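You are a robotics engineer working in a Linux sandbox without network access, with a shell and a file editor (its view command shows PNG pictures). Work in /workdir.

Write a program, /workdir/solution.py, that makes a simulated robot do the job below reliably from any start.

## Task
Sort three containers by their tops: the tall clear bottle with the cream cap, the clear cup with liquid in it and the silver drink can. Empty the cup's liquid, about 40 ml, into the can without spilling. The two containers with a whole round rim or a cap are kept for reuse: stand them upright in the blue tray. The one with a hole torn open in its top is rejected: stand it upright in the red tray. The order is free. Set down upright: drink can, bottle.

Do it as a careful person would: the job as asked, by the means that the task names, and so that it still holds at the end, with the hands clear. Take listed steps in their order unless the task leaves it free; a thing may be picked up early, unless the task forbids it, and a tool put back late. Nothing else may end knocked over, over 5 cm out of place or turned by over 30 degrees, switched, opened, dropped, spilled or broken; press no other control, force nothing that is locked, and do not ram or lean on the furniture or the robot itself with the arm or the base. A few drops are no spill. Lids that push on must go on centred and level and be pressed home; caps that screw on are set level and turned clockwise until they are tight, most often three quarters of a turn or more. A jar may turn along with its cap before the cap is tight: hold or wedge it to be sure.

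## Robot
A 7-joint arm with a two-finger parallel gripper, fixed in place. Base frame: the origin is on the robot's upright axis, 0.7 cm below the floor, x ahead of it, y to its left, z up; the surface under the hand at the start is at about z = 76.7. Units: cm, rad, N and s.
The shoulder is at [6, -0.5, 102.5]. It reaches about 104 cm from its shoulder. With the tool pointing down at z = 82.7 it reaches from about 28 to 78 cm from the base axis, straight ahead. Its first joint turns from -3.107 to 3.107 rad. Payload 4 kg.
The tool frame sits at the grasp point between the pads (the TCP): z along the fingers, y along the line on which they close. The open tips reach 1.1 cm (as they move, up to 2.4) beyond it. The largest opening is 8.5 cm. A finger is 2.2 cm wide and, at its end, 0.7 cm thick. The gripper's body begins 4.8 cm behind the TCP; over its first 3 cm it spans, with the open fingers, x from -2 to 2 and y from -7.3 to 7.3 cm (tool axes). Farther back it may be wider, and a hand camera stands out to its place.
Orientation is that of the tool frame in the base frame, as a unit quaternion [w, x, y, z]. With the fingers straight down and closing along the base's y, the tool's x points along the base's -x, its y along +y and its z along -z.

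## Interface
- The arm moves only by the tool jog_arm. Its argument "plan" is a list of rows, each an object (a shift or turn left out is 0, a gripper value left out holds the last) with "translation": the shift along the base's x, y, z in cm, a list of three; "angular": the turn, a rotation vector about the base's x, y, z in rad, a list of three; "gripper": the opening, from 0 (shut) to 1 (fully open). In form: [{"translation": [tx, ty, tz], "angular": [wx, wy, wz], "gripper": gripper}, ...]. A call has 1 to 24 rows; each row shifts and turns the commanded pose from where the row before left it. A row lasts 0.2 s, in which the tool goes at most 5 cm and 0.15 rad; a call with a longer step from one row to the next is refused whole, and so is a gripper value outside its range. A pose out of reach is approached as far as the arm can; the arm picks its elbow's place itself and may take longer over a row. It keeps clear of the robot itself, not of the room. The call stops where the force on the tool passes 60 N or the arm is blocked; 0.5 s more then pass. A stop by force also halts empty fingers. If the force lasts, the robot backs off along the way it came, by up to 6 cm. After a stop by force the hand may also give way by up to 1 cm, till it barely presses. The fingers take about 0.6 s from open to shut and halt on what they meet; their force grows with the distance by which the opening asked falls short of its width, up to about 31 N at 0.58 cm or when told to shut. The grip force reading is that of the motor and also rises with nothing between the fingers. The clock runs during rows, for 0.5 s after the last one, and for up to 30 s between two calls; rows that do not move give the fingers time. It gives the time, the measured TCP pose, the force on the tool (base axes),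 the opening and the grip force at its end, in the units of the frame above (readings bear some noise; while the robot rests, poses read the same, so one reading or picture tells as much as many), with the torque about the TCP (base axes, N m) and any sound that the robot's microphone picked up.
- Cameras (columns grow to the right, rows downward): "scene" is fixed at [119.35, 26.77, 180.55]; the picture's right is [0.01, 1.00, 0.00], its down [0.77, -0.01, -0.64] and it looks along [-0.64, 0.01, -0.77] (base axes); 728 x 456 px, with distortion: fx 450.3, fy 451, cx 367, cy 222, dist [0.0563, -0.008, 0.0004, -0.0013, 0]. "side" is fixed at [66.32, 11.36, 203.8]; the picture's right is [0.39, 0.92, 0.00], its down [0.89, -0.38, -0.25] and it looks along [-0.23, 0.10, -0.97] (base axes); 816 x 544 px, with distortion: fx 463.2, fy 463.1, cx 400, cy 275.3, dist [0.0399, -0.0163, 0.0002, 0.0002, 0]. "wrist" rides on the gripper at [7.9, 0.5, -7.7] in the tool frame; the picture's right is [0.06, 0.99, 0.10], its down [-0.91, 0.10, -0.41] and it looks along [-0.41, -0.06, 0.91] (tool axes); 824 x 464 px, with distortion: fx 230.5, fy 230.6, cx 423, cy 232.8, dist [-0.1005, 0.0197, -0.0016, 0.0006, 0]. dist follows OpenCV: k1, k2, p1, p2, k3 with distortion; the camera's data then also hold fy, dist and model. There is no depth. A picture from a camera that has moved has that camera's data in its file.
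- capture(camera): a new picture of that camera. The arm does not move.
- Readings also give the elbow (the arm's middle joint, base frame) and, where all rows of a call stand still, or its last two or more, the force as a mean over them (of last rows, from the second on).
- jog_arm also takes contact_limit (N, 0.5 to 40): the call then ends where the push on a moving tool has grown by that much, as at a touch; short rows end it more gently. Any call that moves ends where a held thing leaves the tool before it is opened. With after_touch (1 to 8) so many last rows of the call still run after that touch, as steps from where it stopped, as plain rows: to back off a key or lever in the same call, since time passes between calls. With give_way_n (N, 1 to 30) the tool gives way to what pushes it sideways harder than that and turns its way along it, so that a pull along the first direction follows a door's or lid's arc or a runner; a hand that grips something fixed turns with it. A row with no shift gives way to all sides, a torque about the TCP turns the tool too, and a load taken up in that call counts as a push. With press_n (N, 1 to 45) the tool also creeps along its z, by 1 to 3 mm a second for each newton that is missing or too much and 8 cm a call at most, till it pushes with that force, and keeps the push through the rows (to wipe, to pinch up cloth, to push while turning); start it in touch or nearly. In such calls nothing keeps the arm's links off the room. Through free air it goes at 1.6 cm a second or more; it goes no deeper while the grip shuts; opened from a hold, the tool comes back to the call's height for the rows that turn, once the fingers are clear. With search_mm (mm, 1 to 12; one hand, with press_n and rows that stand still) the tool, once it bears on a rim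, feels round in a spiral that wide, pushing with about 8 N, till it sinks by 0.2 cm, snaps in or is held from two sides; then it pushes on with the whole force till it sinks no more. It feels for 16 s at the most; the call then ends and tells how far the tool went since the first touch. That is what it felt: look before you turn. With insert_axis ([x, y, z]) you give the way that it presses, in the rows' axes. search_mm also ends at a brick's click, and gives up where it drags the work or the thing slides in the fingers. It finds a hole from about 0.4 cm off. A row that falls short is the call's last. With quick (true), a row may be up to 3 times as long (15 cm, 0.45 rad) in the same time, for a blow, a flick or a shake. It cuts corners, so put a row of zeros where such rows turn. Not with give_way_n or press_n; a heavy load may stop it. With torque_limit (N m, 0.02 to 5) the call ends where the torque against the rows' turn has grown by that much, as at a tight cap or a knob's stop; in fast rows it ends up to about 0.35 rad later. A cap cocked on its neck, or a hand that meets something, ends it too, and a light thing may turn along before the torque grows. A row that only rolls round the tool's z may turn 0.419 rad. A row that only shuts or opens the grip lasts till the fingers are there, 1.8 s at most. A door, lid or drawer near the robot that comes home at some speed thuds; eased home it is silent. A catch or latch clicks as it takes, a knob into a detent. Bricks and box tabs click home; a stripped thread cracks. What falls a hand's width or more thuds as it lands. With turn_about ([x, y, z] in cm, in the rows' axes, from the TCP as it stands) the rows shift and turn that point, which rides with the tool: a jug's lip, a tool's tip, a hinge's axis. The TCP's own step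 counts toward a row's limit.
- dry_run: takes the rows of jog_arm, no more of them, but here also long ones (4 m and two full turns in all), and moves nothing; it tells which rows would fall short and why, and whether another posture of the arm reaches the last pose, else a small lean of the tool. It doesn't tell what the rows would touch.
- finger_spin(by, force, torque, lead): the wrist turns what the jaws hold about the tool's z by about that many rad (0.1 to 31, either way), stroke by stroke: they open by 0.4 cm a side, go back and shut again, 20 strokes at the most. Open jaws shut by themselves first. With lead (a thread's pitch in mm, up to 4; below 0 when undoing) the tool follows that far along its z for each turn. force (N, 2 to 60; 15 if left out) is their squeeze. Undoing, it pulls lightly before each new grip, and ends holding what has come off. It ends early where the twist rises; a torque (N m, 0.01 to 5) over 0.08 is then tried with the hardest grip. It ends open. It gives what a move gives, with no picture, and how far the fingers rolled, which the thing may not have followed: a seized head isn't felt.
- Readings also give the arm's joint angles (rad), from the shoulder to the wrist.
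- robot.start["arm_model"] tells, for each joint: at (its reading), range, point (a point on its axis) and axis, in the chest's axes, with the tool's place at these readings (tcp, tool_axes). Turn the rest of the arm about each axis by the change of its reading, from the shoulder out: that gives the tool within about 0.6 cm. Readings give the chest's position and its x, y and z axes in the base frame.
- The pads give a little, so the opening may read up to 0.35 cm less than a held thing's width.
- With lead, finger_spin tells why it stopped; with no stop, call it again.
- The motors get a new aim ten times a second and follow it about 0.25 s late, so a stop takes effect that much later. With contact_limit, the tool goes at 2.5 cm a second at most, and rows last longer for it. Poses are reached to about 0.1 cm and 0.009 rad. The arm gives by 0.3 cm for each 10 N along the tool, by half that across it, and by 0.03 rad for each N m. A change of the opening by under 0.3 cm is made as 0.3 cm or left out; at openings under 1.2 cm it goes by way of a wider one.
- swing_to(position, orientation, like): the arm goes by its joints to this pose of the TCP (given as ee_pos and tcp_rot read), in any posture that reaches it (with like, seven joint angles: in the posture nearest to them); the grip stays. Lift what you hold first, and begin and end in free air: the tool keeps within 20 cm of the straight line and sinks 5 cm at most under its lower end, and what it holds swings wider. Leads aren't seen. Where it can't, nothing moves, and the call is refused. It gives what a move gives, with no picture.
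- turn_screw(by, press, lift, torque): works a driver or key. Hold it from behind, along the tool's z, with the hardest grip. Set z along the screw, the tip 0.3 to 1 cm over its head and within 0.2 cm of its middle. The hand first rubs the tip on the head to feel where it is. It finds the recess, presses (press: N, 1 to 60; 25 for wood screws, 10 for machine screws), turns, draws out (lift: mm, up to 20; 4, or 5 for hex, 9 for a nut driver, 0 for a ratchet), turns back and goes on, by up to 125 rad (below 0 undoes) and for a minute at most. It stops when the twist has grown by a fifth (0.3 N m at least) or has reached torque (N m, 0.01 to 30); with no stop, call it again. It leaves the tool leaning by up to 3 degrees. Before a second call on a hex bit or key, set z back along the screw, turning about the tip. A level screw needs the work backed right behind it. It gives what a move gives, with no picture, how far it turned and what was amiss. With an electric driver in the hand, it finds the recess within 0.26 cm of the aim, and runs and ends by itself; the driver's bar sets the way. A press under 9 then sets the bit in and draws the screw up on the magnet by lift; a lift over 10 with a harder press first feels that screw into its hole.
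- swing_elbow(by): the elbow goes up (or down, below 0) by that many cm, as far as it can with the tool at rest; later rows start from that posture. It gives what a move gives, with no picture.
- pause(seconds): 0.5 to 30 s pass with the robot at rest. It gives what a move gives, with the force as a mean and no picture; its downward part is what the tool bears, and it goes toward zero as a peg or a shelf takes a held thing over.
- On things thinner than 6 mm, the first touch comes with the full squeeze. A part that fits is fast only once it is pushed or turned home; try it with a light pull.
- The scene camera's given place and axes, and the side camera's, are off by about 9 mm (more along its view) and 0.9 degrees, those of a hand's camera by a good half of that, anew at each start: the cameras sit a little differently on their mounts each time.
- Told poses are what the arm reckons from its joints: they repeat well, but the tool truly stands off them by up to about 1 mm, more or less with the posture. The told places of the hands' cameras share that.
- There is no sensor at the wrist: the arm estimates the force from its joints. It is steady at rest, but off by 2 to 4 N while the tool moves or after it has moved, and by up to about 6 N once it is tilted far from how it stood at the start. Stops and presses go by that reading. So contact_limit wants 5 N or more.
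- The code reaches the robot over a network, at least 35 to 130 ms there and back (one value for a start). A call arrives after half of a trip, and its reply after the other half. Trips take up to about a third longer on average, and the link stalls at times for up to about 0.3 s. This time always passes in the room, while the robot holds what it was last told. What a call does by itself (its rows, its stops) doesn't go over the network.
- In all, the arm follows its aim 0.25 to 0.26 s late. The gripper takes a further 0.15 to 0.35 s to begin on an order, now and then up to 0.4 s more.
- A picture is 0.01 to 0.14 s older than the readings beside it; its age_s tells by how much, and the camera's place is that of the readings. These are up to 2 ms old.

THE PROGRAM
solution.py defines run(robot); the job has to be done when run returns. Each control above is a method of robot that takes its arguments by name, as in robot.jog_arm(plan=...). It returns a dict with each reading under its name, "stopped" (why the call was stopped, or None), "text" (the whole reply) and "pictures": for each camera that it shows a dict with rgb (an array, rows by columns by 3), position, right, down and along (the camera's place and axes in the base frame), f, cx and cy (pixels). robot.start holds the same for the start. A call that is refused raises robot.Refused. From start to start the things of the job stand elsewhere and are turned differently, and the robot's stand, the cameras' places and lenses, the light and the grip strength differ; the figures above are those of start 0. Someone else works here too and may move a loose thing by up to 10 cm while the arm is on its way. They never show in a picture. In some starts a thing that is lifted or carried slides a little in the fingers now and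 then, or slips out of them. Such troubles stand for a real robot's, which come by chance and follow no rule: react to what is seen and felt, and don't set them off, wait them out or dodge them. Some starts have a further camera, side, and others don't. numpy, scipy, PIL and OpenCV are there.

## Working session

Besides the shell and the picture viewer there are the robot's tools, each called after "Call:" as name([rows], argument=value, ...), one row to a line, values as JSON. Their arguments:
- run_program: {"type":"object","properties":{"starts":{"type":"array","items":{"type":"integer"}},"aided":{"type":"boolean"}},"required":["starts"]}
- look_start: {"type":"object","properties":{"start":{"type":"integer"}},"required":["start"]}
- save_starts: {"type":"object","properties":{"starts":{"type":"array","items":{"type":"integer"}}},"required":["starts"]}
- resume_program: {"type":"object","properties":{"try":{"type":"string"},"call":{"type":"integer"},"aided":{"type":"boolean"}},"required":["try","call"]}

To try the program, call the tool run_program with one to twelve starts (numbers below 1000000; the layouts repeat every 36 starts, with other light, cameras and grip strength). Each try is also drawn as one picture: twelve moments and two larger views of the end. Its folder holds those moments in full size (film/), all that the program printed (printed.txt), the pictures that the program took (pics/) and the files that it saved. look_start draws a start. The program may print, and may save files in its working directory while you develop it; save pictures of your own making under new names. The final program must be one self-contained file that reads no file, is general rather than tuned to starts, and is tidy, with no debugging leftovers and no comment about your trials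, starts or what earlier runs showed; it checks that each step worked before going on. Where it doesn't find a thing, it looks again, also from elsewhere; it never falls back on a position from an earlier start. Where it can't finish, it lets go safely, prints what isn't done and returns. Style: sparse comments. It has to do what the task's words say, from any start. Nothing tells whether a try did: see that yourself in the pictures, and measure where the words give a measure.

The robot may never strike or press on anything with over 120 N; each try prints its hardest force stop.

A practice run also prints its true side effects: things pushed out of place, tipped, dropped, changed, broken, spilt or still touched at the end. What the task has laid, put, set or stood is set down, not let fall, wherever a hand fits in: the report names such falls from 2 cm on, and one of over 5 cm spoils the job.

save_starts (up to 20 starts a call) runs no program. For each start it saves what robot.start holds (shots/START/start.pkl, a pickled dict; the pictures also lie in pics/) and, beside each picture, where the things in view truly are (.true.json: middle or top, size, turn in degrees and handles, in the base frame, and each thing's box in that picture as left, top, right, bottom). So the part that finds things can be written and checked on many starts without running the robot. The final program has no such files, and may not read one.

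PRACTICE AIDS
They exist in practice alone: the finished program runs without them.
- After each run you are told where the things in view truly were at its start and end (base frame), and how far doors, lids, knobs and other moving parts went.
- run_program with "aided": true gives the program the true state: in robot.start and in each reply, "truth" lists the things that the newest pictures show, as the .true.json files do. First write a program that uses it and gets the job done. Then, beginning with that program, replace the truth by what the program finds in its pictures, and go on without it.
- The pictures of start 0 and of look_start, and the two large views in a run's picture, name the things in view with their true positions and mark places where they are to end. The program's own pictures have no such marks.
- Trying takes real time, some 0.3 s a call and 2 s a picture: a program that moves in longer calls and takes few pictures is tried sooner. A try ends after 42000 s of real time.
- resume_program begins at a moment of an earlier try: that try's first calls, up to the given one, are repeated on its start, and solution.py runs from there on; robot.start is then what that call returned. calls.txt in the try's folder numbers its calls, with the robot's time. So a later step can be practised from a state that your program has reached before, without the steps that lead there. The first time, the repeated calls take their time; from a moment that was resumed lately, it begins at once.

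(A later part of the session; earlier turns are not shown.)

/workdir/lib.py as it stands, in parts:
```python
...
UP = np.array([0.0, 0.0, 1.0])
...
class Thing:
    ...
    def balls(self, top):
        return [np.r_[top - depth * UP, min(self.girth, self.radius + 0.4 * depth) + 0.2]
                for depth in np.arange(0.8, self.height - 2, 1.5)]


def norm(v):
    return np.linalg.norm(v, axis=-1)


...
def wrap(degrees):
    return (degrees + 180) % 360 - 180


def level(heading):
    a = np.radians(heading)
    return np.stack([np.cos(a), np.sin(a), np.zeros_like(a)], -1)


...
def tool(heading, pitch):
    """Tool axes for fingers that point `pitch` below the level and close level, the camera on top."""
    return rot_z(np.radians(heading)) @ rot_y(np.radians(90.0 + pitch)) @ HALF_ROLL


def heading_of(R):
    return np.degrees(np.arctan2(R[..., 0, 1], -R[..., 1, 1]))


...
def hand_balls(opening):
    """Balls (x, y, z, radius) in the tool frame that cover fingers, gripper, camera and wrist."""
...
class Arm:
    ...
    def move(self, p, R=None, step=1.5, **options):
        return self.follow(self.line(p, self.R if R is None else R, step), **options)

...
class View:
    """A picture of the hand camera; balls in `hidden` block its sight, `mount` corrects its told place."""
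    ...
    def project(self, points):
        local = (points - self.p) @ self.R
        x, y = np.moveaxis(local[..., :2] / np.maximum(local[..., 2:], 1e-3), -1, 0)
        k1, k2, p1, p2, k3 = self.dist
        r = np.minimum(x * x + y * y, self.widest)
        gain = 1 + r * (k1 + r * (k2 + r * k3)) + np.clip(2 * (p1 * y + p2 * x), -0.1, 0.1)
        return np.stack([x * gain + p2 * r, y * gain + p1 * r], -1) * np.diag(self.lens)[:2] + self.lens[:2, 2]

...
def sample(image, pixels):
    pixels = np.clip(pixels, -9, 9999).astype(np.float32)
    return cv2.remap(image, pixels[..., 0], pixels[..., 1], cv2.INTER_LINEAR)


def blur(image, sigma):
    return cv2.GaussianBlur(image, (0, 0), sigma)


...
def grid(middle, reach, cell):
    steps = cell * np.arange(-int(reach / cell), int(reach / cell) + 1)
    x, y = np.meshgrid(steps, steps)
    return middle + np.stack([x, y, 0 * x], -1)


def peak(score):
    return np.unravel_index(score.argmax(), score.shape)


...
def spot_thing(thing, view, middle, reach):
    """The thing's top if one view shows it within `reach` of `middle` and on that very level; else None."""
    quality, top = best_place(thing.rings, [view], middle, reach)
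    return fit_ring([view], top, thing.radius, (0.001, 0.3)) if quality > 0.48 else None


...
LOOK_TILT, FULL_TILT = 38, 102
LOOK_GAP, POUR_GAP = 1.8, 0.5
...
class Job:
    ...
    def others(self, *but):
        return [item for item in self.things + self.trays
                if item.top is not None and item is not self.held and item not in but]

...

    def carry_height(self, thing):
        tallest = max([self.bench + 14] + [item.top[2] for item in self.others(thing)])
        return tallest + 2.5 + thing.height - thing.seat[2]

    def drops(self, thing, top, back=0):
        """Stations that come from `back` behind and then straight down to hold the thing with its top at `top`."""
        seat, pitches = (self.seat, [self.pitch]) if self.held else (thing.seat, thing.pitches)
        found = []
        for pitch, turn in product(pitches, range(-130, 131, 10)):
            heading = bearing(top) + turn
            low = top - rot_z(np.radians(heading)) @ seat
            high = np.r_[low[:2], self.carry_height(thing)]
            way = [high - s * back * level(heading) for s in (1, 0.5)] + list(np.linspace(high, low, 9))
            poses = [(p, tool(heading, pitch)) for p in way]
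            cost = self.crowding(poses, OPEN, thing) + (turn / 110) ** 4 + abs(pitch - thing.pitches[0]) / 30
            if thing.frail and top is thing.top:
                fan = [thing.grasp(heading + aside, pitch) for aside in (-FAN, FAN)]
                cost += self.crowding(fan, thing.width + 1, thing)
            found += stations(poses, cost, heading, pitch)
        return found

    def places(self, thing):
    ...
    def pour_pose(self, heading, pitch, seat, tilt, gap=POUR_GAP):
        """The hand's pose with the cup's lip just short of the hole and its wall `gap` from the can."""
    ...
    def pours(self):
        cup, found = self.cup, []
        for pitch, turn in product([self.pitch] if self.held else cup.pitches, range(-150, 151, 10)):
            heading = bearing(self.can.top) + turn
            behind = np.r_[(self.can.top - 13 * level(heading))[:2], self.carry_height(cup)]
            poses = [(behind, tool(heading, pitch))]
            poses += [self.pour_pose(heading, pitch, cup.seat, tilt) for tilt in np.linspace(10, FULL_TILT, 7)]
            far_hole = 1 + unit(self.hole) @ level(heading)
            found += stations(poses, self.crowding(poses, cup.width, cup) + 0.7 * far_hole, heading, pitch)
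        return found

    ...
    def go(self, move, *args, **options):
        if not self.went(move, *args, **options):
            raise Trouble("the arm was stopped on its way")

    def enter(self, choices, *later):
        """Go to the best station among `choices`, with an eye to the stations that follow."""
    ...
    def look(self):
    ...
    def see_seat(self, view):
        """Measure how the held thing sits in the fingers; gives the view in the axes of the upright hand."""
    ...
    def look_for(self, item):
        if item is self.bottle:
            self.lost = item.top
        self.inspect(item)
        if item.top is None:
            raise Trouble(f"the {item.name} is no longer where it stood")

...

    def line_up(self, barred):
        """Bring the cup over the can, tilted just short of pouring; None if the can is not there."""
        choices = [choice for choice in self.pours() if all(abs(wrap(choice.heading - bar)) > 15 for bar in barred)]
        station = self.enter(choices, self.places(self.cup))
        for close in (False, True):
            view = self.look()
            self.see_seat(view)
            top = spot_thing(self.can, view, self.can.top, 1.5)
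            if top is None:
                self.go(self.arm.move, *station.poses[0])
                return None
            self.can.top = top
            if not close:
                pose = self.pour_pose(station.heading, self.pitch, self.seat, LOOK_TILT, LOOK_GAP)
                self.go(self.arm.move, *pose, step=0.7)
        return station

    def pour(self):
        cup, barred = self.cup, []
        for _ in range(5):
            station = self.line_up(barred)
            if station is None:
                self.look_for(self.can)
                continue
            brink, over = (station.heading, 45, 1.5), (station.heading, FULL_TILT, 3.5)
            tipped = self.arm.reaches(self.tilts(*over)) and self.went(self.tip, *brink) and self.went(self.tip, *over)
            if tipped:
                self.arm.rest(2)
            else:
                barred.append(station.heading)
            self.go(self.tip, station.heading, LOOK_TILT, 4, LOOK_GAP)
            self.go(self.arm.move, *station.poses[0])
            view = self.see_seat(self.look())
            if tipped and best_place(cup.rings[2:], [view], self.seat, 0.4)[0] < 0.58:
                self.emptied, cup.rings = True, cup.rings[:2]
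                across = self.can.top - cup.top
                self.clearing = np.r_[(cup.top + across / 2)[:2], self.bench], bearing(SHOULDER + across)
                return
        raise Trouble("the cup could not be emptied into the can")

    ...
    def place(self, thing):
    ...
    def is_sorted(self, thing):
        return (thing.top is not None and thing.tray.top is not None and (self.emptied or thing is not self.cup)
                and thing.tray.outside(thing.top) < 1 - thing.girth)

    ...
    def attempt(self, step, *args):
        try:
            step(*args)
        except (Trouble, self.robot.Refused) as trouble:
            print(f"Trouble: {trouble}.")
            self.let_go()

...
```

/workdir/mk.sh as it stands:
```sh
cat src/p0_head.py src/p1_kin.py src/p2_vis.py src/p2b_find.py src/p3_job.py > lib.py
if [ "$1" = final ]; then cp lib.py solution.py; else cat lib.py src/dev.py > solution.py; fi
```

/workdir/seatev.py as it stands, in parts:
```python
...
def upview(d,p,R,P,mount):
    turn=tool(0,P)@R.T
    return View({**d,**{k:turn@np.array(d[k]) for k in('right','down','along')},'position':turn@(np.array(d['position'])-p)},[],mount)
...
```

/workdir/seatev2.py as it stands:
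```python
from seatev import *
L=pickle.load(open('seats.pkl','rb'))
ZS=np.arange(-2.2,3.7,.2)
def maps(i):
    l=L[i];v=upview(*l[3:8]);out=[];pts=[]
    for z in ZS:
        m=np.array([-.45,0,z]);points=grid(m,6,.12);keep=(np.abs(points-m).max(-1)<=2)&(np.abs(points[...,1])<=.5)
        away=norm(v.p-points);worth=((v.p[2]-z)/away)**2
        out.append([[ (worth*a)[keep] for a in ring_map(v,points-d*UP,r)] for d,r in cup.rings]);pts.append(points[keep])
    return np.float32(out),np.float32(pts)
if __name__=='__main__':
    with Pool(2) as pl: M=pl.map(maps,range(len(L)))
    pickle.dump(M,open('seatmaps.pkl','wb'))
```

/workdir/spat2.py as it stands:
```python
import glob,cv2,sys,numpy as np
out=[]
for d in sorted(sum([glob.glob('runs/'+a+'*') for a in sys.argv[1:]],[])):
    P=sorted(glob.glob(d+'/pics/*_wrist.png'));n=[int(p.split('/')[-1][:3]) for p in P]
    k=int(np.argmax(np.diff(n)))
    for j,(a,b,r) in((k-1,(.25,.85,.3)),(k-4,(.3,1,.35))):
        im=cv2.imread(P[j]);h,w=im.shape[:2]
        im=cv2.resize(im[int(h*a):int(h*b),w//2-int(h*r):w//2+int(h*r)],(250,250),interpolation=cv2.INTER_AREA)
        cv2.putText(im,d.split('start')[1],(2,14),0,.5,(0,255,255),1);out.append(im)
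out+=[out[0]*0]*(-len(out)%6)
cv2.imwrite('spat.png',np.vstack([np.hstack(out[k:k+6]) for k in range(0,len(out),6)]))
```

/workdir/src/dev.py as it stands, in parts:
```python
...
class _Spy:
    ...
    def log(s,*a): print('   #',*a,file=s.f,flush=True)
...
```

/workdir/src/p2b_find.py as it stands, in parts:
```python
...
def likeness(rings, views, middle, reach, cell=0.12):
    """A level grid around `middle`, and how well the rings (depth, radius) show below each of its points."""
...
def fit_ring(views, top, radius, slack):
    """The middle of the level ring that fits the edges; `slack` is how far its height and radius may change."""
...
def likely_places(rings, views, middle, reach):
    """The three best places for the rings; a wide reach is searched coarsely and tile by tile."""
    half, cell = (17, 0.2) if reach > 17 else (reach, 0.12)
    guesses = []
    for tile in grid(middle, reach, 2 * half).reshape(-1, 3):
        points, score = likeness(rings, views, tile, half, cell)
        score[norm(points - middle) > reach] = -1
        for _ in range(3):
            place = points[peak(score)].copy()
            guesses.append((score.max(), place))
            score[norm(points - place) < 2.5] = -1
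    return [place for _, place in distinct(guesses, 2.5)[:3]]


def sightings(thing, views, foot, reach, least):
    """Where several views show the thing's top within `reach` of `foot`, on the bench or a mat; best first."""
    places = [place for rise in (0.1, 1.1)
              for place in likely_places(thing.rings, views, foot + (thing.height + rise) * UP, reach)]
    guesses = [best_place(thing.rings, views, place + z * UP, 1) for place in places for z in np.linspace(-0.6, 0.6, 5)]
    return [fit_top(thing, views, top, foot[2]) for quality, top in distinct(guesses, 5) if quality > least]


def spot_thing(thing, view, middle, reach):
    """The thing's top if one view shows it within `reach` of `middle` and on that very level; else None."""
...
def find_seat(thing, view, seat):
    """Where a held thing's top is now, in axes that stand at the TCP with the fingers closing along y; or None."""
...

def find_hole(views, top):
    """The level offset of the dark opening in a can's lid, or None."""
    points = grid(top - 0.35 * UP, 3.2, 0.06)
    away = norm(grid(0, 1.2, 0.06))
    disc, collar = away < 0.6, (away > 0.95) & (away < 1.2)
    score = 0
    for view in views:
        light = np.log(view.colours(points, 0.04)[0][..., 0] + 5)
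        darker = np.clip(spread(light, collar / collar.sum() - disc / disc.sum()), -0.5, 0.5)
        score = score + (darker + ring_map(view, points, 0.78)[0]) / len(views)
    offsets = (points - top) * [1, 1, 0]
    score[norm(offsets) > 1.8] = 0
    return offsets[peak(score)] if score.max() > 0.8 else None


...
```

View /workdir/stop.png

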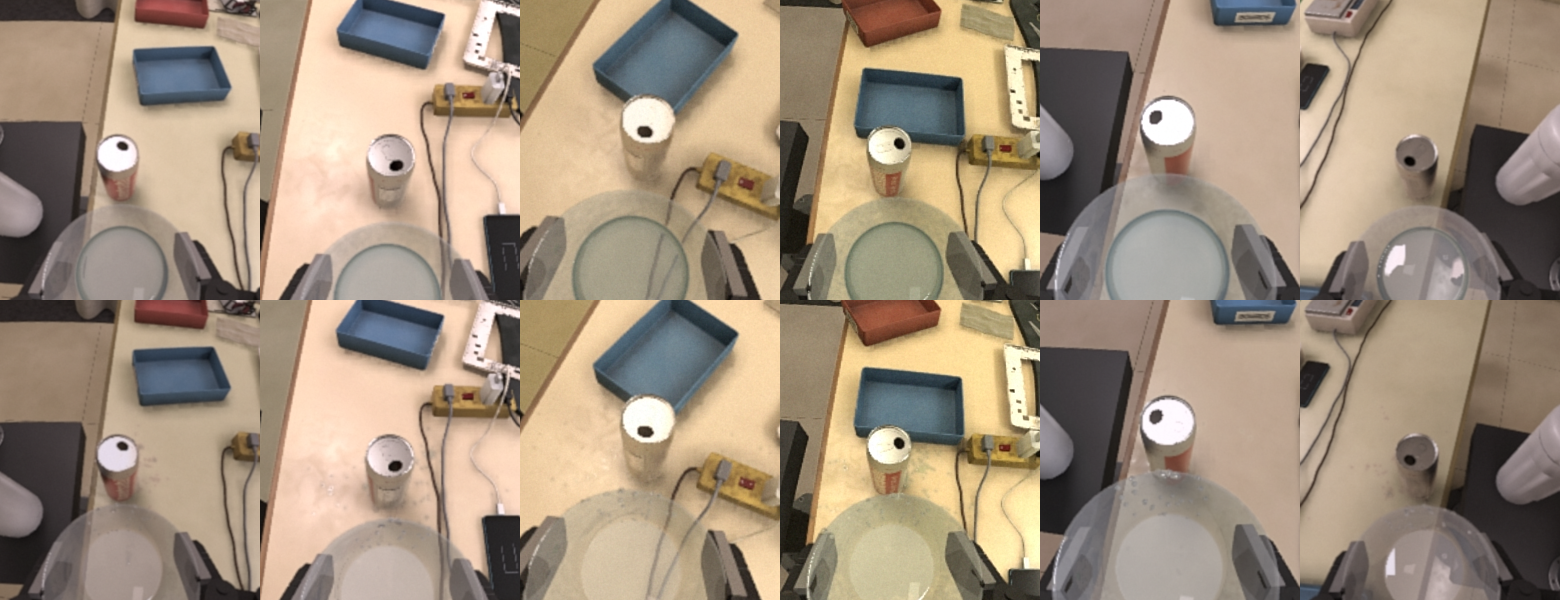

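```bash
cd /workdir && python3 - <<'E'
import re
s=open('src/p2b_find.py').read()
old=s[s.index("    guesses = []\n    for rise in np.linspace(-2, 1.6, 19)"):s.index("def find_hole")]
new='''    guesses = []
    for height in np.arange(-2.6, thing.seat[2] + 1.7, 0.2):
        points, score = likeness(thing.rings[:1] + thing.rings, [view], np.r_[seat[:2], height], 2)
        score -= 0.025 * norm(points - seat) + (np.abs(points[..., 1]) > 0.5)
        guesses.append((score.max(), points[peak(score)]))
    quality, top = max(guesses, key=lambda guess: guess[0])
    return fit_ring([view], top, thing.radius, (0.3, 0.001)) if quality > 0.25 else None


def wetted(before, after, foot):
    """The area round `foot` that has grown darker between two views from the same place."""
    points = grid(foot, 12, 0.2)
    old, new = (sample(blur(np.log(view.rgb[..., 0] + np.float32(20)), 1), view.project(points))
                for view in (before, after))
    seen = sample(before.clear * after.clear, after.project(points)) > 0
    darker = seen & (old - new > np.median((old - new)[seen]) + 0.07)
    return cv2.morphologyEx(np.uint8(darker), cv2.MORPH_OPEN, np.ones((9, 9))).sum() * 0.2 ** 2


'''
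open('src/p2b_find.py','w').write(s.replace(old,new))
E
sh mk.sh; cat > seatev6.py <<'E'
from seatev2 import *
from itertools import groupby
def one(g):
    seat=np.array(cup.seat);E=[]
    for l in g:
        seat=find_seat(cup,upview(*l[3:8]),seat);E.append(seat-l[8])
    a,b=g[-3:][0],g[-1];p,R=b[4],b[5];foot=p+13*level(heading_of(R));foot[2]=76.2;c=[]
    for l in (a,b):
        turn=l[5]@tool(0,l[6]).T
        hidden=[np.r_[l[4]+l[5]@x[:3],x[3]+.25] for x in hand_balls(6.8) if x[2]>-8]+[np.r_[l[4]+turn@x[:3],x[3]] for x in cup.balls(l[8])]
        c.append(View(l[3],hidden,l[7]))
    return E,(round(float(wetted(*c,foot)),1) if norm(a[4]-b[4])<.5 else -1,g[0][0][5:20])
if __name__=='__main__':
    with Pool(2) as pl: r=pl.map(one,[list(g) for f,g in groupby(L,key=lambda l:l[0])])
    E=np.array(sum([x[0] for x in r],[]));print(np.round(np.percentile(E,[0,2,50,98,100],axis=0),2),np.round(E[-3:],2));print(sorted([x[1] for x in r])[::-1][:8])
E
time python3 seatev6.py
```

```text
[[-0.24 -0.42 -0.13]
 [-0.18 -0.2  -0.1 ]
 [-0.05 -0.09  0.05]
 [ 0.11 -0.    0.2 ]
 [ 0.35  0.03  0.3 ]] [[-0.04 -0.04  0.  ]
 [-0.02 -0.06 -0.03]
 [ 0.09 -0.06  0.  ]]
[(97.9, '087_start843988'), (5.9, '020_start9/shot'), (2.4, '084_start612254'), (0.0, '088_start843988'), (0.0, '085_start9/shot'), (0.0, '085_start35/sho'), (0.0, '085_start300500'), (0.0, '085_start26/sho')]
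real	1m43.971s
user	3m8.367s
sys	0m0.632s
```

```bash
cd /workdir && python3 - <<'E'
s=open('src/p3_job.py').read()
def rep(a,b):
    global s
    assert s.count(a)==1,a
    s=s.replace(a,b)
rep('''    def carry_height(self, thing):
        tallest = max([self.bench + 14] + [item.top[2] for item in self.others(thing)])
        return tallest + 2.5 + thing.height - thing.seat[2]
''','''    def hold_on(self, thing):
        """The seat and the pitches with which the thing is held, or may be."""
        return (self.seat, [self.pitch]) if self.held else (thing.seat, thing.pitches)

    def carry_height(self, thing):
        tallest = max([self.bench + 14] + [item.top[2] for item in self.others(thing)])
        return tallest + 2.5 + thing.height - self.hold_on(thing)[0][2]
''')
rep('''        seat, pitches = (self.seat, [self.pitch]) if self.held else (thing.seat, thing.pitches)
        found = []
''','''        (seat, pitches), found = self.hold_on(thing), []
''')
rep('''        cup, found = self.cup, []
        for pitch, turn in product([self.pitch] if self.held else cup.pitches, range(-150, 151, 10)):
''','''        cup, (seat, pitches), found = self.cup, self.hold_on(self.cup), []
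        for pitch, turn in product(pitches, range(-150, 151, 10)):
''')
rep("self.pour_pose(heading, pitch, cup.seat, tilt) for","self.pour_pose(heading, pitch, seat, tilt) for")
old=s[s.index("    def line_up(self, barred):"):s.index("            brink, over =")]
rep(old,'''    def line_up(self, station, view):
        """Bring the cup over the can, tilted just short of pouring; whether the can is there."""
        for close in (False, True):
            if close:
                pose = self.pour_pose(station.heading, self.pitch, self.seat, LOOK_TILT, LOOK_GAP)
                self.go(self.arm.move, *pose, step=0.7)
                view = self.look()
            self.see_seat(view)
            top = spot_thing(self.can, view, self.can.top, 1.5)
            if top is None:
                self.go(self.arm.move, *station.poses[0])
                return False
            self.can.top = top
        return True

    def pour(self):
        cup, barred = self.cup, []
        for _ in range(5):
            ways = [way for way in self.pours() if all(abs(wrap(way.heading - bar)) > 15 for bar in barred)]
            station = self.enter(ways, self.places(cup))
            before = self.look()
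            if not self.line_up(station, before):
                self.look_for(self.can)
                continue
''')
rep('''            view = self.see_seat(self.look())
            if tipped''','''            after = self.look()
            if wetted(before, after, np.r_[self.can.top[:2], self.bench]) > 25:
                print("Not done: some of the liquid has gone beside the can.")
            view = self.see_seat(after)
            if tipped''')
open('src/p3_job.py','w').write(s)
E
sh mk.sh; cat >> solution.py <<'E'

_clasp=Job.clasp
def _cl(s,width):
    if width==s.cup.width:
        dz=(1.6,2.4,3.2,3.2)[int(abs(s.robot.start['ee_pos'][1])*100)%4];SPY.log('DZ',dz);s.arm.move(s.arm.p+dz*UP)
    return _clasp(s,width)
Job.clasp=_cl
def _r(s):
    s.attempt(s.survey)
    for _ in range(2):
        if not s.is_sorted(s.cup): s.attempt(s.sort,s.cup)
Job.run=_r
E
awk 'length>120' lib.py | wc -l
```

```text
0
```

Call:
run_program(starts=[843988,11,20,29], aided=true)

```text
start 843988: the program ran to its end; ended at 289 s after 119 calls; force stops 0; side effects: none; picture: runs/089_start843988/film.png
truly, at the start (base frame, cm): alcohol dipping cup middle [40.0, -6.8, 79.2], turned -45.0 degrees; empty drink can middle [32.6, 13.2, 83.4], turned -148.0 degrees; blue sorting tray middle [46.7, 29.8, 78.1], turned 95.0 degrees; red sorting tray middle [37.4, 56.7, 78.1], turned -125.0 degrees; alcohol bottle middle [85.7, 18.6, 85.7], turned -155.0 degrees; grey heating plate plug middle [54.3, 18.1, 79.3], turned 1.0 degrees; grey USB plug middle [62.1, 18.1, 83.4], turned 1.0 degrees; power strip switch middle [58.4, 18.1, 79.0], turned to -11.0 degrees (shut -11.0, open 11.0); white phone charger middle [62.1, 18.1, 80.4], turned 1.0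 degrees; white charging lead middle [61.0, 9.3, 80.3]; yellow power strip middle [59.9, 18.1, 77.5], turned 1.0 degrees; black iron plug middle [65.7, 18.2, 79.3], turned 1.0 degrees; grey heating plate cord middle [55.0, -8.3, 76.9]
truly, at the end (base frame, cm): alcohol dipping cup middle [42.2, 29.3, 79.6], turned 26.0 degrees; empty drink can middle [32.6, 13.2, 83.4], turned -148.0 degrees; blue sorting tray middle [46.7, 29.8, 78.1], turned 95.0 degrees; red sorting tray middle [37.4, 56.7, 78.1], turned -125.0 degrees; alcohol bottle middle [85.7, 18.6, 85.7], turned -155.0 degrees; grey heating plate plug middle [54.3, 18.1, 79.3], turned 1.0 degrees; grey USB plug middle [62.1, 18.1, 83.4], turned 1.0 degrees; power strip switch middle [58.4, 18.1, 79.0], turned to -11.0 degrees (shut -11.0, open 11.0); white phone charger middle [62.1, 18.1, 80.4], turned 1.0 degrees; yellow power strip middle [59.9, 18.1, 77.5], turned 1.0 degrees; black iron plug middle [65.7, 18.2, 79.3], turned 1.0 degrees; white charging lead middle [61.0, 9.3, 80.3]; white tablet frame middle [70.3, 35.7, 77.6], turned -90.0 degrees; dark green phone board middle [74.4, 18.0, 77.4], turned -89.0 degrees; cream side rail middle [75.6, 20.9, 77.5], turned -91.0 degrees; beige rag middle [59.6, 58.6, 76.2], its own corners [[52.9, 64.9, 76.2], [51.6, 55.2, 76.2], [66.2, 52.5, 76.2], [67.6, 62.2, 76.3]], 100% lying open
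truly, parts that move: power strip switch turns from -11 (shut) to 11 (open) degrees: -11 at the start, -11 to -11 on the way, -11 at the end; heating plate switch turns from -11 (shut) to 11 (open) degrees: -11 at the start, -11 to -11 on the way, -11 at the end; pliers handle turns from 0 (shut) to 32 (open) degrees: -0 at the start, -0 to -0 on the way, -0 at the end; tweezer leaf turns from 0 (shut) to 4 (open) degrees: -0 at the start, -0 to -0 on the way, -0 at the end; soldering iron switch turns from -11 (shut) to 11 (open) degrees: -11 at the start, -11 to -11 on the way, -11 at the end; parts scale tare button slides from 0 (shut) to 2 (open) mm: -0 at the start, -0 to -0 on the way, -0 at the end

start 11: the program ran to its end; ended at 297 s after 119 calls; force stops 0; side effects: none; picture: runs/089_start11/film.png
truly, at the start (base frame, cm): alcohol dipping cup middle [42.8, 7.6, 79.2], turned 2.0 degrees; empty drink can middle [30.9, 16.4, 83.4], turned 132.0 degrees; blue sorting tray middle [45.4, 36.7, 78.1], turned -74.0 degrees; red sorting tray middle [28.6, 61.9, 78.1], turned -9.0 degrees; alcohol bottle middle [86.6, 26.3, 85.7], turned -150.0 degrees
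truly, at the end (base frame, cm): alcohol dipping cup middle [40.6, 35.5, 79.6], turned 63.0 degrees; empty drink can middle [30.9, 16.4, 83.4], turned 132.0 degrees; blue sorting tray middle [45.4, 36.7, 78.1], turned -74.0 degrees; red sorting tray middle [28.6, 61.9, 78.1], turned -9.0 degrees; alcohol bottle middle [86.6, 26.3, 85.7], turned -150.0 degrees; grey heating plate plug middle [55.3, 23.0, 79.3], turned 6.0 degrees; grey USB plug middle [63.1, 23.8, 83.4], turned 6.0 degrees; power strip switch middle [59.4, 23.4, 79.0], turned to -11.0 degrees (shut -11.0, open 11.0); white phone charger middle [63.1, 23.8, 80.4], turned 6.0 degrees; yellow power strip middle [60.9, 23.5, 77.5], turned 6.0 degrees; black iron plug middle [66.7, 24.1, 79.3], turned 6.0 degrees; white charging lead middle [62.9, 14.9, 80.3]; white tablet frame middle [71.4, 43.9, 77.6], turned -101.0 degrees; beige rag middle [57.0, 63.8, 76.2], its own corners [[49.8, 69.6, 76.2], [49.3, 59.7, 76.2], [64.1, 58.4, 76.2], [64.6, 68.2, 76.3]], 100% lying open; dark green phone board middle [75.4, 24.7, 77.4], turned -84.0 degrees; small blue contact board middle [77.0, 32.3, 77.6], turned -101.0 degrees
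truly, parts that move: heating plate switch turns from -11 (shut) to 11 (open) degrees: -11 at the start, -11 to -11 on the way, -11 at the end; power strip switch turns from -11 (shut) to 11 (open) degrees: -11 at the start, -11 to -11 on the way, -11 at the end; tweezer leaf turns from 0 (shut) to 4 (open) degrees: -0 at the start, -0 to -0 on the way, -0 at the end; pliers handle turns from 0 (shut) to 32 (open) degrees: -0 at the start, -0 to -0 on the way, -0 at the end; soldering iron switch turns from -11 (shut) to 11 (open) degrees: -11 at the start, -11 to -11 on the way, -11 at the end; parts scale tare button slides from 0 (shut) to 2 (open) mm: -0 at the start, -0 to -0 on the way, -0 at the end

start 20: the program ran to its end; ended at 277 s after 118 calls; force stops 0; side effects: none; picture: runs/089_start20/film.png
truly, at the start (base frame, cm): alcohol dipping cup middle [33.8, -11.8, 79.4], turned 99.0 degrees; empty drink can middle [31.2, 1.5, 83.7], turned 120.0 degrees; blue sorting tray middle [34.2, 20.3, 78.4], turned -39.0 degrees; red sorting tray middle [35.2, 58.9, 78.4], turned -133.0 degrees; alcohol bottle middle [86.9, 15.2, 86.0], turned -154.0 degrees
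truly, at the end (base frame, cm): alcohol dipping cup middle [37.2, 23.7, 79.8], turned 123.0 degrees; empty drink can middle [31.2, 1.5, 83.7], turned 120.0 degrees; blue sorting tray middle [34.2, 20.3, 78.4], turned -39.0 degrees; red sorting tray middle [35.2, 58.9, 78.4], turned -133.0 degrees; alcohol bottle middle [86.9, 15.2, 86.0], turned -154.0 degrees; grey heating plate plug middle [55.5, 13.8, 79.5], turned 2.0 degrees; grey USB plug middle [63.3, 14.1, 83.7], turned 2.0 degrees; power strip switch middle [59.6, 14.0, 79.3], turned to -11.0 degrees (shut -11.0, open 11.0); white phone charger middle [63.3, 14.1, 80.6], turned 2.0 degrees; yellow power strip middle [61.1, 14.0, 77.8], turned 2.0 degrees; black iron plug middle [66.9, 14.3, 79.5], turned 2.0 degrees; white charging lead middle [62.5, 5.3, 80.5]; white tablet frame middle [72.7, 34.6, 77.9], turned -97.0 degrees
truly, parts that move: power strip switch turns from -11 (shut) to 11 (open) degrees: -11 at the start, -11 to -11 on the way, -11 at the end; heating plate switch turns from -11 (shut) to 11 (open) degrees: -11 at the start, -11 to -11 on the way, -11 at the end; pliers handle turns from 0 (shut) to 32 (open) degrees: -0 at the start, -0 to -0 on the way, -0 at the end; tweezer leaf turns from 0 (shut) to 4 (open) degrees: -0 at the start, -0 to -0 on the way, -0 at the end; soldering iron switch turns from -11 (shut) to 11 (open) degrees: -11 at the start, -11 to -11 on the way, -11 at the end; parts scale tare button slides from 0 (shut) to 2 (open) mm: -0 at the start, -0 to -0 on the way, -0 at the end

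start 29: the program ran to its end; ended at 297 s after 119 calls; force stops 0; side effects: none; picture: runs/089_start29/film.png
truly, at the start (base frame, cm): alcohol dipping cup middle [46.0, -4.9, 79.3], turned 119.0 degrees; empty drink can middle [30.4, 4.7, 83.5], turned -161.0 degrees; blue sorting tray middle [38.7, 39.0, 78.2], turned 89.0 degrees; red sorting tray middle [31.6, 60.7, 78.2], turned -162.0 degrees; alcohol bottle middle [87.4, 23.2, 85.8], turned -154.0 degrees; grey heating plate plug middle [56.0, 21.8, 79.4], turned 2.0 degrees; grey USB plug middle [63.8, 22.1, 83.5], turned 2.0 degrees; power strip switch middle [60.1, 21.9, 79.1], turned to -11.0 degrees (shut -11.0, open 11.0); white phone charger middle [63.8, 22.1, 80.5], turned 2.0 degrees; white charging lead middle [63.0, 13.3, 80.4]; yellow power strip middle [61.6, 22.0, 77.6], turned 2.0 degrees; black iron plug middle [67.4, 22.2, 79.4], turned 2.0 degrees
truly, at the end (base frame, cm): alcohol dipping cup middle [43.3, 39.0, 79.7], turned -173.0 degrees; empty drink can middle [30.5, 4.6, 83.5], turned -161.0 degrees; blue sorting tray middle [38.7, 39.0, 78.2], turned 89.0 degrees; red sorting tray middle [31.6, 60.7, 78.2], turned -162.0 degrees; alcohol bottle middle [87.4, 23.2, 85.8], turned -154.0 degrees; grey heating plate plug middle [56.0, 21.8, 79.4], turned 2.0 degrees; grey USB plug middle [63.8, 22.1, 83.5], turned 2.0 degrees; power strip switch middle [60.1, 21.9, 79.1], turned to -11.0 degrees (shut -11.0, open 11.0); white phone charger middle [63.8, 22.1, 80.5], turned 2.0 degrees; yellow power strip middle [61.6, 22.0, 77.6], turned 2.0 degrees; black iron plug middle [67.4, 22.2, 79.4], turned 2.0 degrees; white tablet frame middle [74.1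, 41.1, 77.7], turned -95.0 degrees; beige rag middle [60.2, 62.5, 76.3], its own corners [[53.3, 68.6, 76.3], [52.3, 58.8, 76.3], [66.9, 56.6, 76.3], [68.0, 66.3, 76.4]], 100% lying open; white charging lead middle [63.0, 13.3, 80.4]; cream side rail middle [75.4, 25.6, 77.6], turned -94.0 degrees; dark green phone board middle [76.2, 22.3, 77.5], turned -87.0 degrees
truly, parts that move: power strip switch turns from -11 (shut) to 11 (open) degrees: -11 at the start, -11 to -11 on the way, -11 at the end; heating plate switch turns from -11 (shut) to 11 (open) degrees: -11 at the start, -11 to -11 on the way, -11 at the end; tweezer leaf turns from 0 (shut) to 4 (open) degrees: -0 at the start, -0 to -0 on the way, -0 at the end; pliers handle turns from 0 (shut) to 32 (open) degrees: -0 at the start, -0 to -0 on the way, -0 at the end; soldering iron switch turns from -11 (shut) to 11 (open) degrees: -11 at the start, -11 to -11 on the way, -11 at the end; parts scale tare button slides from 0 (shut) to 2 (open) mm: -0 at the start, -0 to -0 on the way, -0 at the end
```

```bash
cd /workdir && for d in runs/089_*; do echo $d; grep "DZ\|find_seat\|capture line\|capture pour\|touch_down\|TROUBLE" $d/log.txt | sed 's/\[.cup\[[^]]*\].\]//' | cut -c1-120; cat $d/printed.txt; done; python3 spat2.py 089
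```

```text
runs/089_start11
   # DZ 3.2
96 capture pour cup [21.8, 26.1, 97.7] tilt 0 yaw 34.0 rel [-0.2, 0.2, -4.0]
   # find_seat  -> [-0.44, -0.15, -0.96]
99 capture line_up cup [27.8, 20.7, 95.1] tilt 38 yaw 36.0 rel [-2.0, 2.0, -2.9]
   # find_seat  -> [-0.45, -0.16, -0.99]
107 capture pour cup [21.8, 26.1, 97.8] tilt 0 yaw 34.0 rel [-0.3, 0.2, -4.0]
   # find_seat  -> [-0.43, -0.14, -0.94]
   # touch_down [] -> -0.23
runs/089_start20
   # DZ 3.2
95 capture pour cup [31.9, -11.9, 98.0] tilt 0 yaw 126.0 rel [0.0, -0.3, -4.1]
   # find_seat  -> [-0.39, -0.09, -1.06]
98 capture line_up cup [32.1, -3.8, 95.7] tilt 38 yaw 132.0 rel [0.2, -2.7, -3.0]
   # find_seat  -> [-0.42, -0.08, -0.98]
106 capture pour cup [32.0, -12.0, 97.9] tilt 1 yaw 123.0 rel [0.1, -0.5, -4.1]
   # find_seat  -> [-0.58, -0.09, -1.02]
   # touch_down [] -> -0.03
runs/089_start29
   # DZ 2.4
96 capture pour cup [25.7, 17.1, 98.5] tilt 0 yaw 127.0 rel [-0.2, 0.3, -3.3]
   # find_seat  -> [-0.43, -0.1, -0.28]
99 capture line_up cup [28.4, 10.2, 94.9] tilt 38 yaw 131.0 rel [-0.8, 2.2, -2.4]
   # find_seat  -> [-0.46, -0.11, -0.26]
107 capture pour cup [25.7, 17.2, 98.6] tilt 0 yaw 127.0 rel [-0.1, 0.4, -3.3] can [30.5, 4.6, 83.5] tilt 0 yaw -161.0 r
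   # find_seat  -> [-0.43, -0.1, -0.28]
   # touch_down [] -> 0.08
runs/089_start843988
   # DZ 1.6
96 capture pour cup [24.8, 23.8, 99.3] tilt 0 yaw -7.0 rel [-0.1, 0.2, -2.6]
   # find_seat  -> [-0.47, -0.2, 0.54]
99 capture line_up cup [29.5, 18.0, 94.7] tilt 38 yaw 0.0 rel [-1.0, 1.5, -1.9]
   # find_seat  -> [-0.45, -0.17, 0.52]
107 capture pour cup [24.8, 23.8, 99.3] tilt 0 yaw -7.0 rel [-0.2, 0.2, -2.7]
   # find_seat  -> [-0.48, -0.2, 0.55]
   # touch_down [] -> 0.03
```

View /workdir/spat.png

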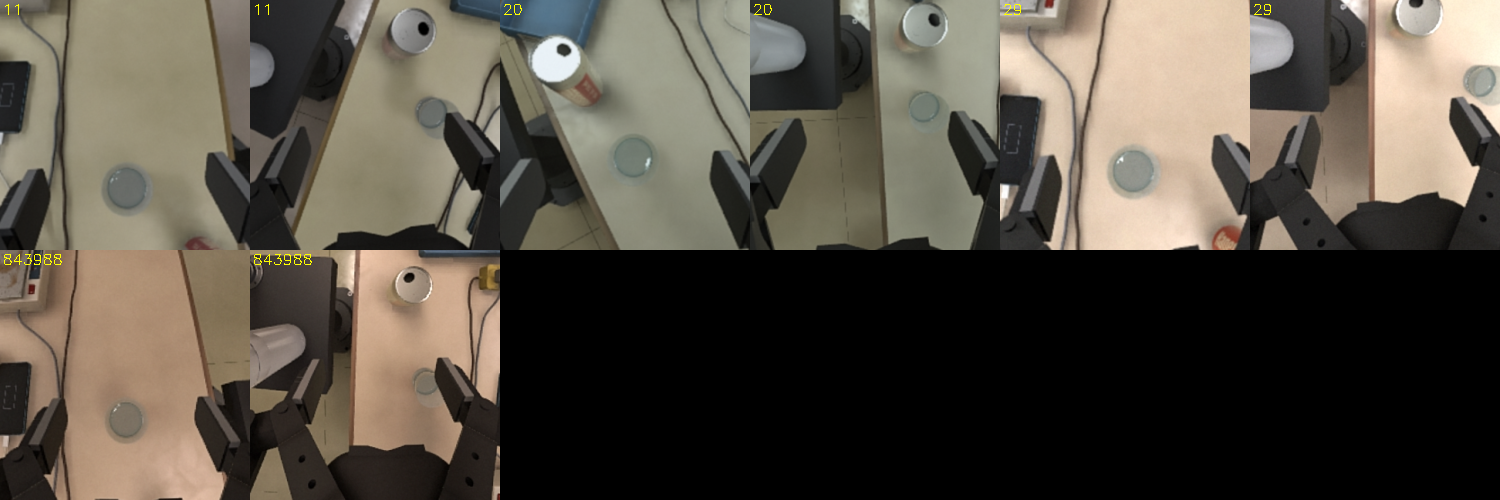

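```bash
cd /workdir && sh mk.sh final && cp solution.py final_v90.py && cp -r src src_bak90 && python3 -m pyflakes solution.py 2>&1 | head -3; python3 - <<'E'
import glob,random
used={int(d.split('start')[1]) for d in glob.glob('/workdir/runs/*_start*') if d.split('start')[1].isdigit()}
v85={int(d.split('start')[1])%36 for d in glob.glob('/workdir/runs/08[67]_start*')}
random.seed(90)
order=[l for l in range(36) if l not in v85]+sorted(v85)
s=[random.randrange(3000,27000)*36+l for l in order];assert not set(s)&used
for k in range(0,36,9):print(s[k:k+9])
E
```

```text
python3.13: No module named pyflakes
[348229, 949790, 217335, 675438, 885932, 785820, 799429, 473451, 856384]
[526589, 640350, 787844, 469750, 420287, 684097, 429867, 544204, 195655]
[753048, 970960, 277745, 156391, 909045, 856990, 557831, 547610, 650323]
[232977, 263076, 751922, 729497, 321114, 172076, 909429, 198826, 137159]
```

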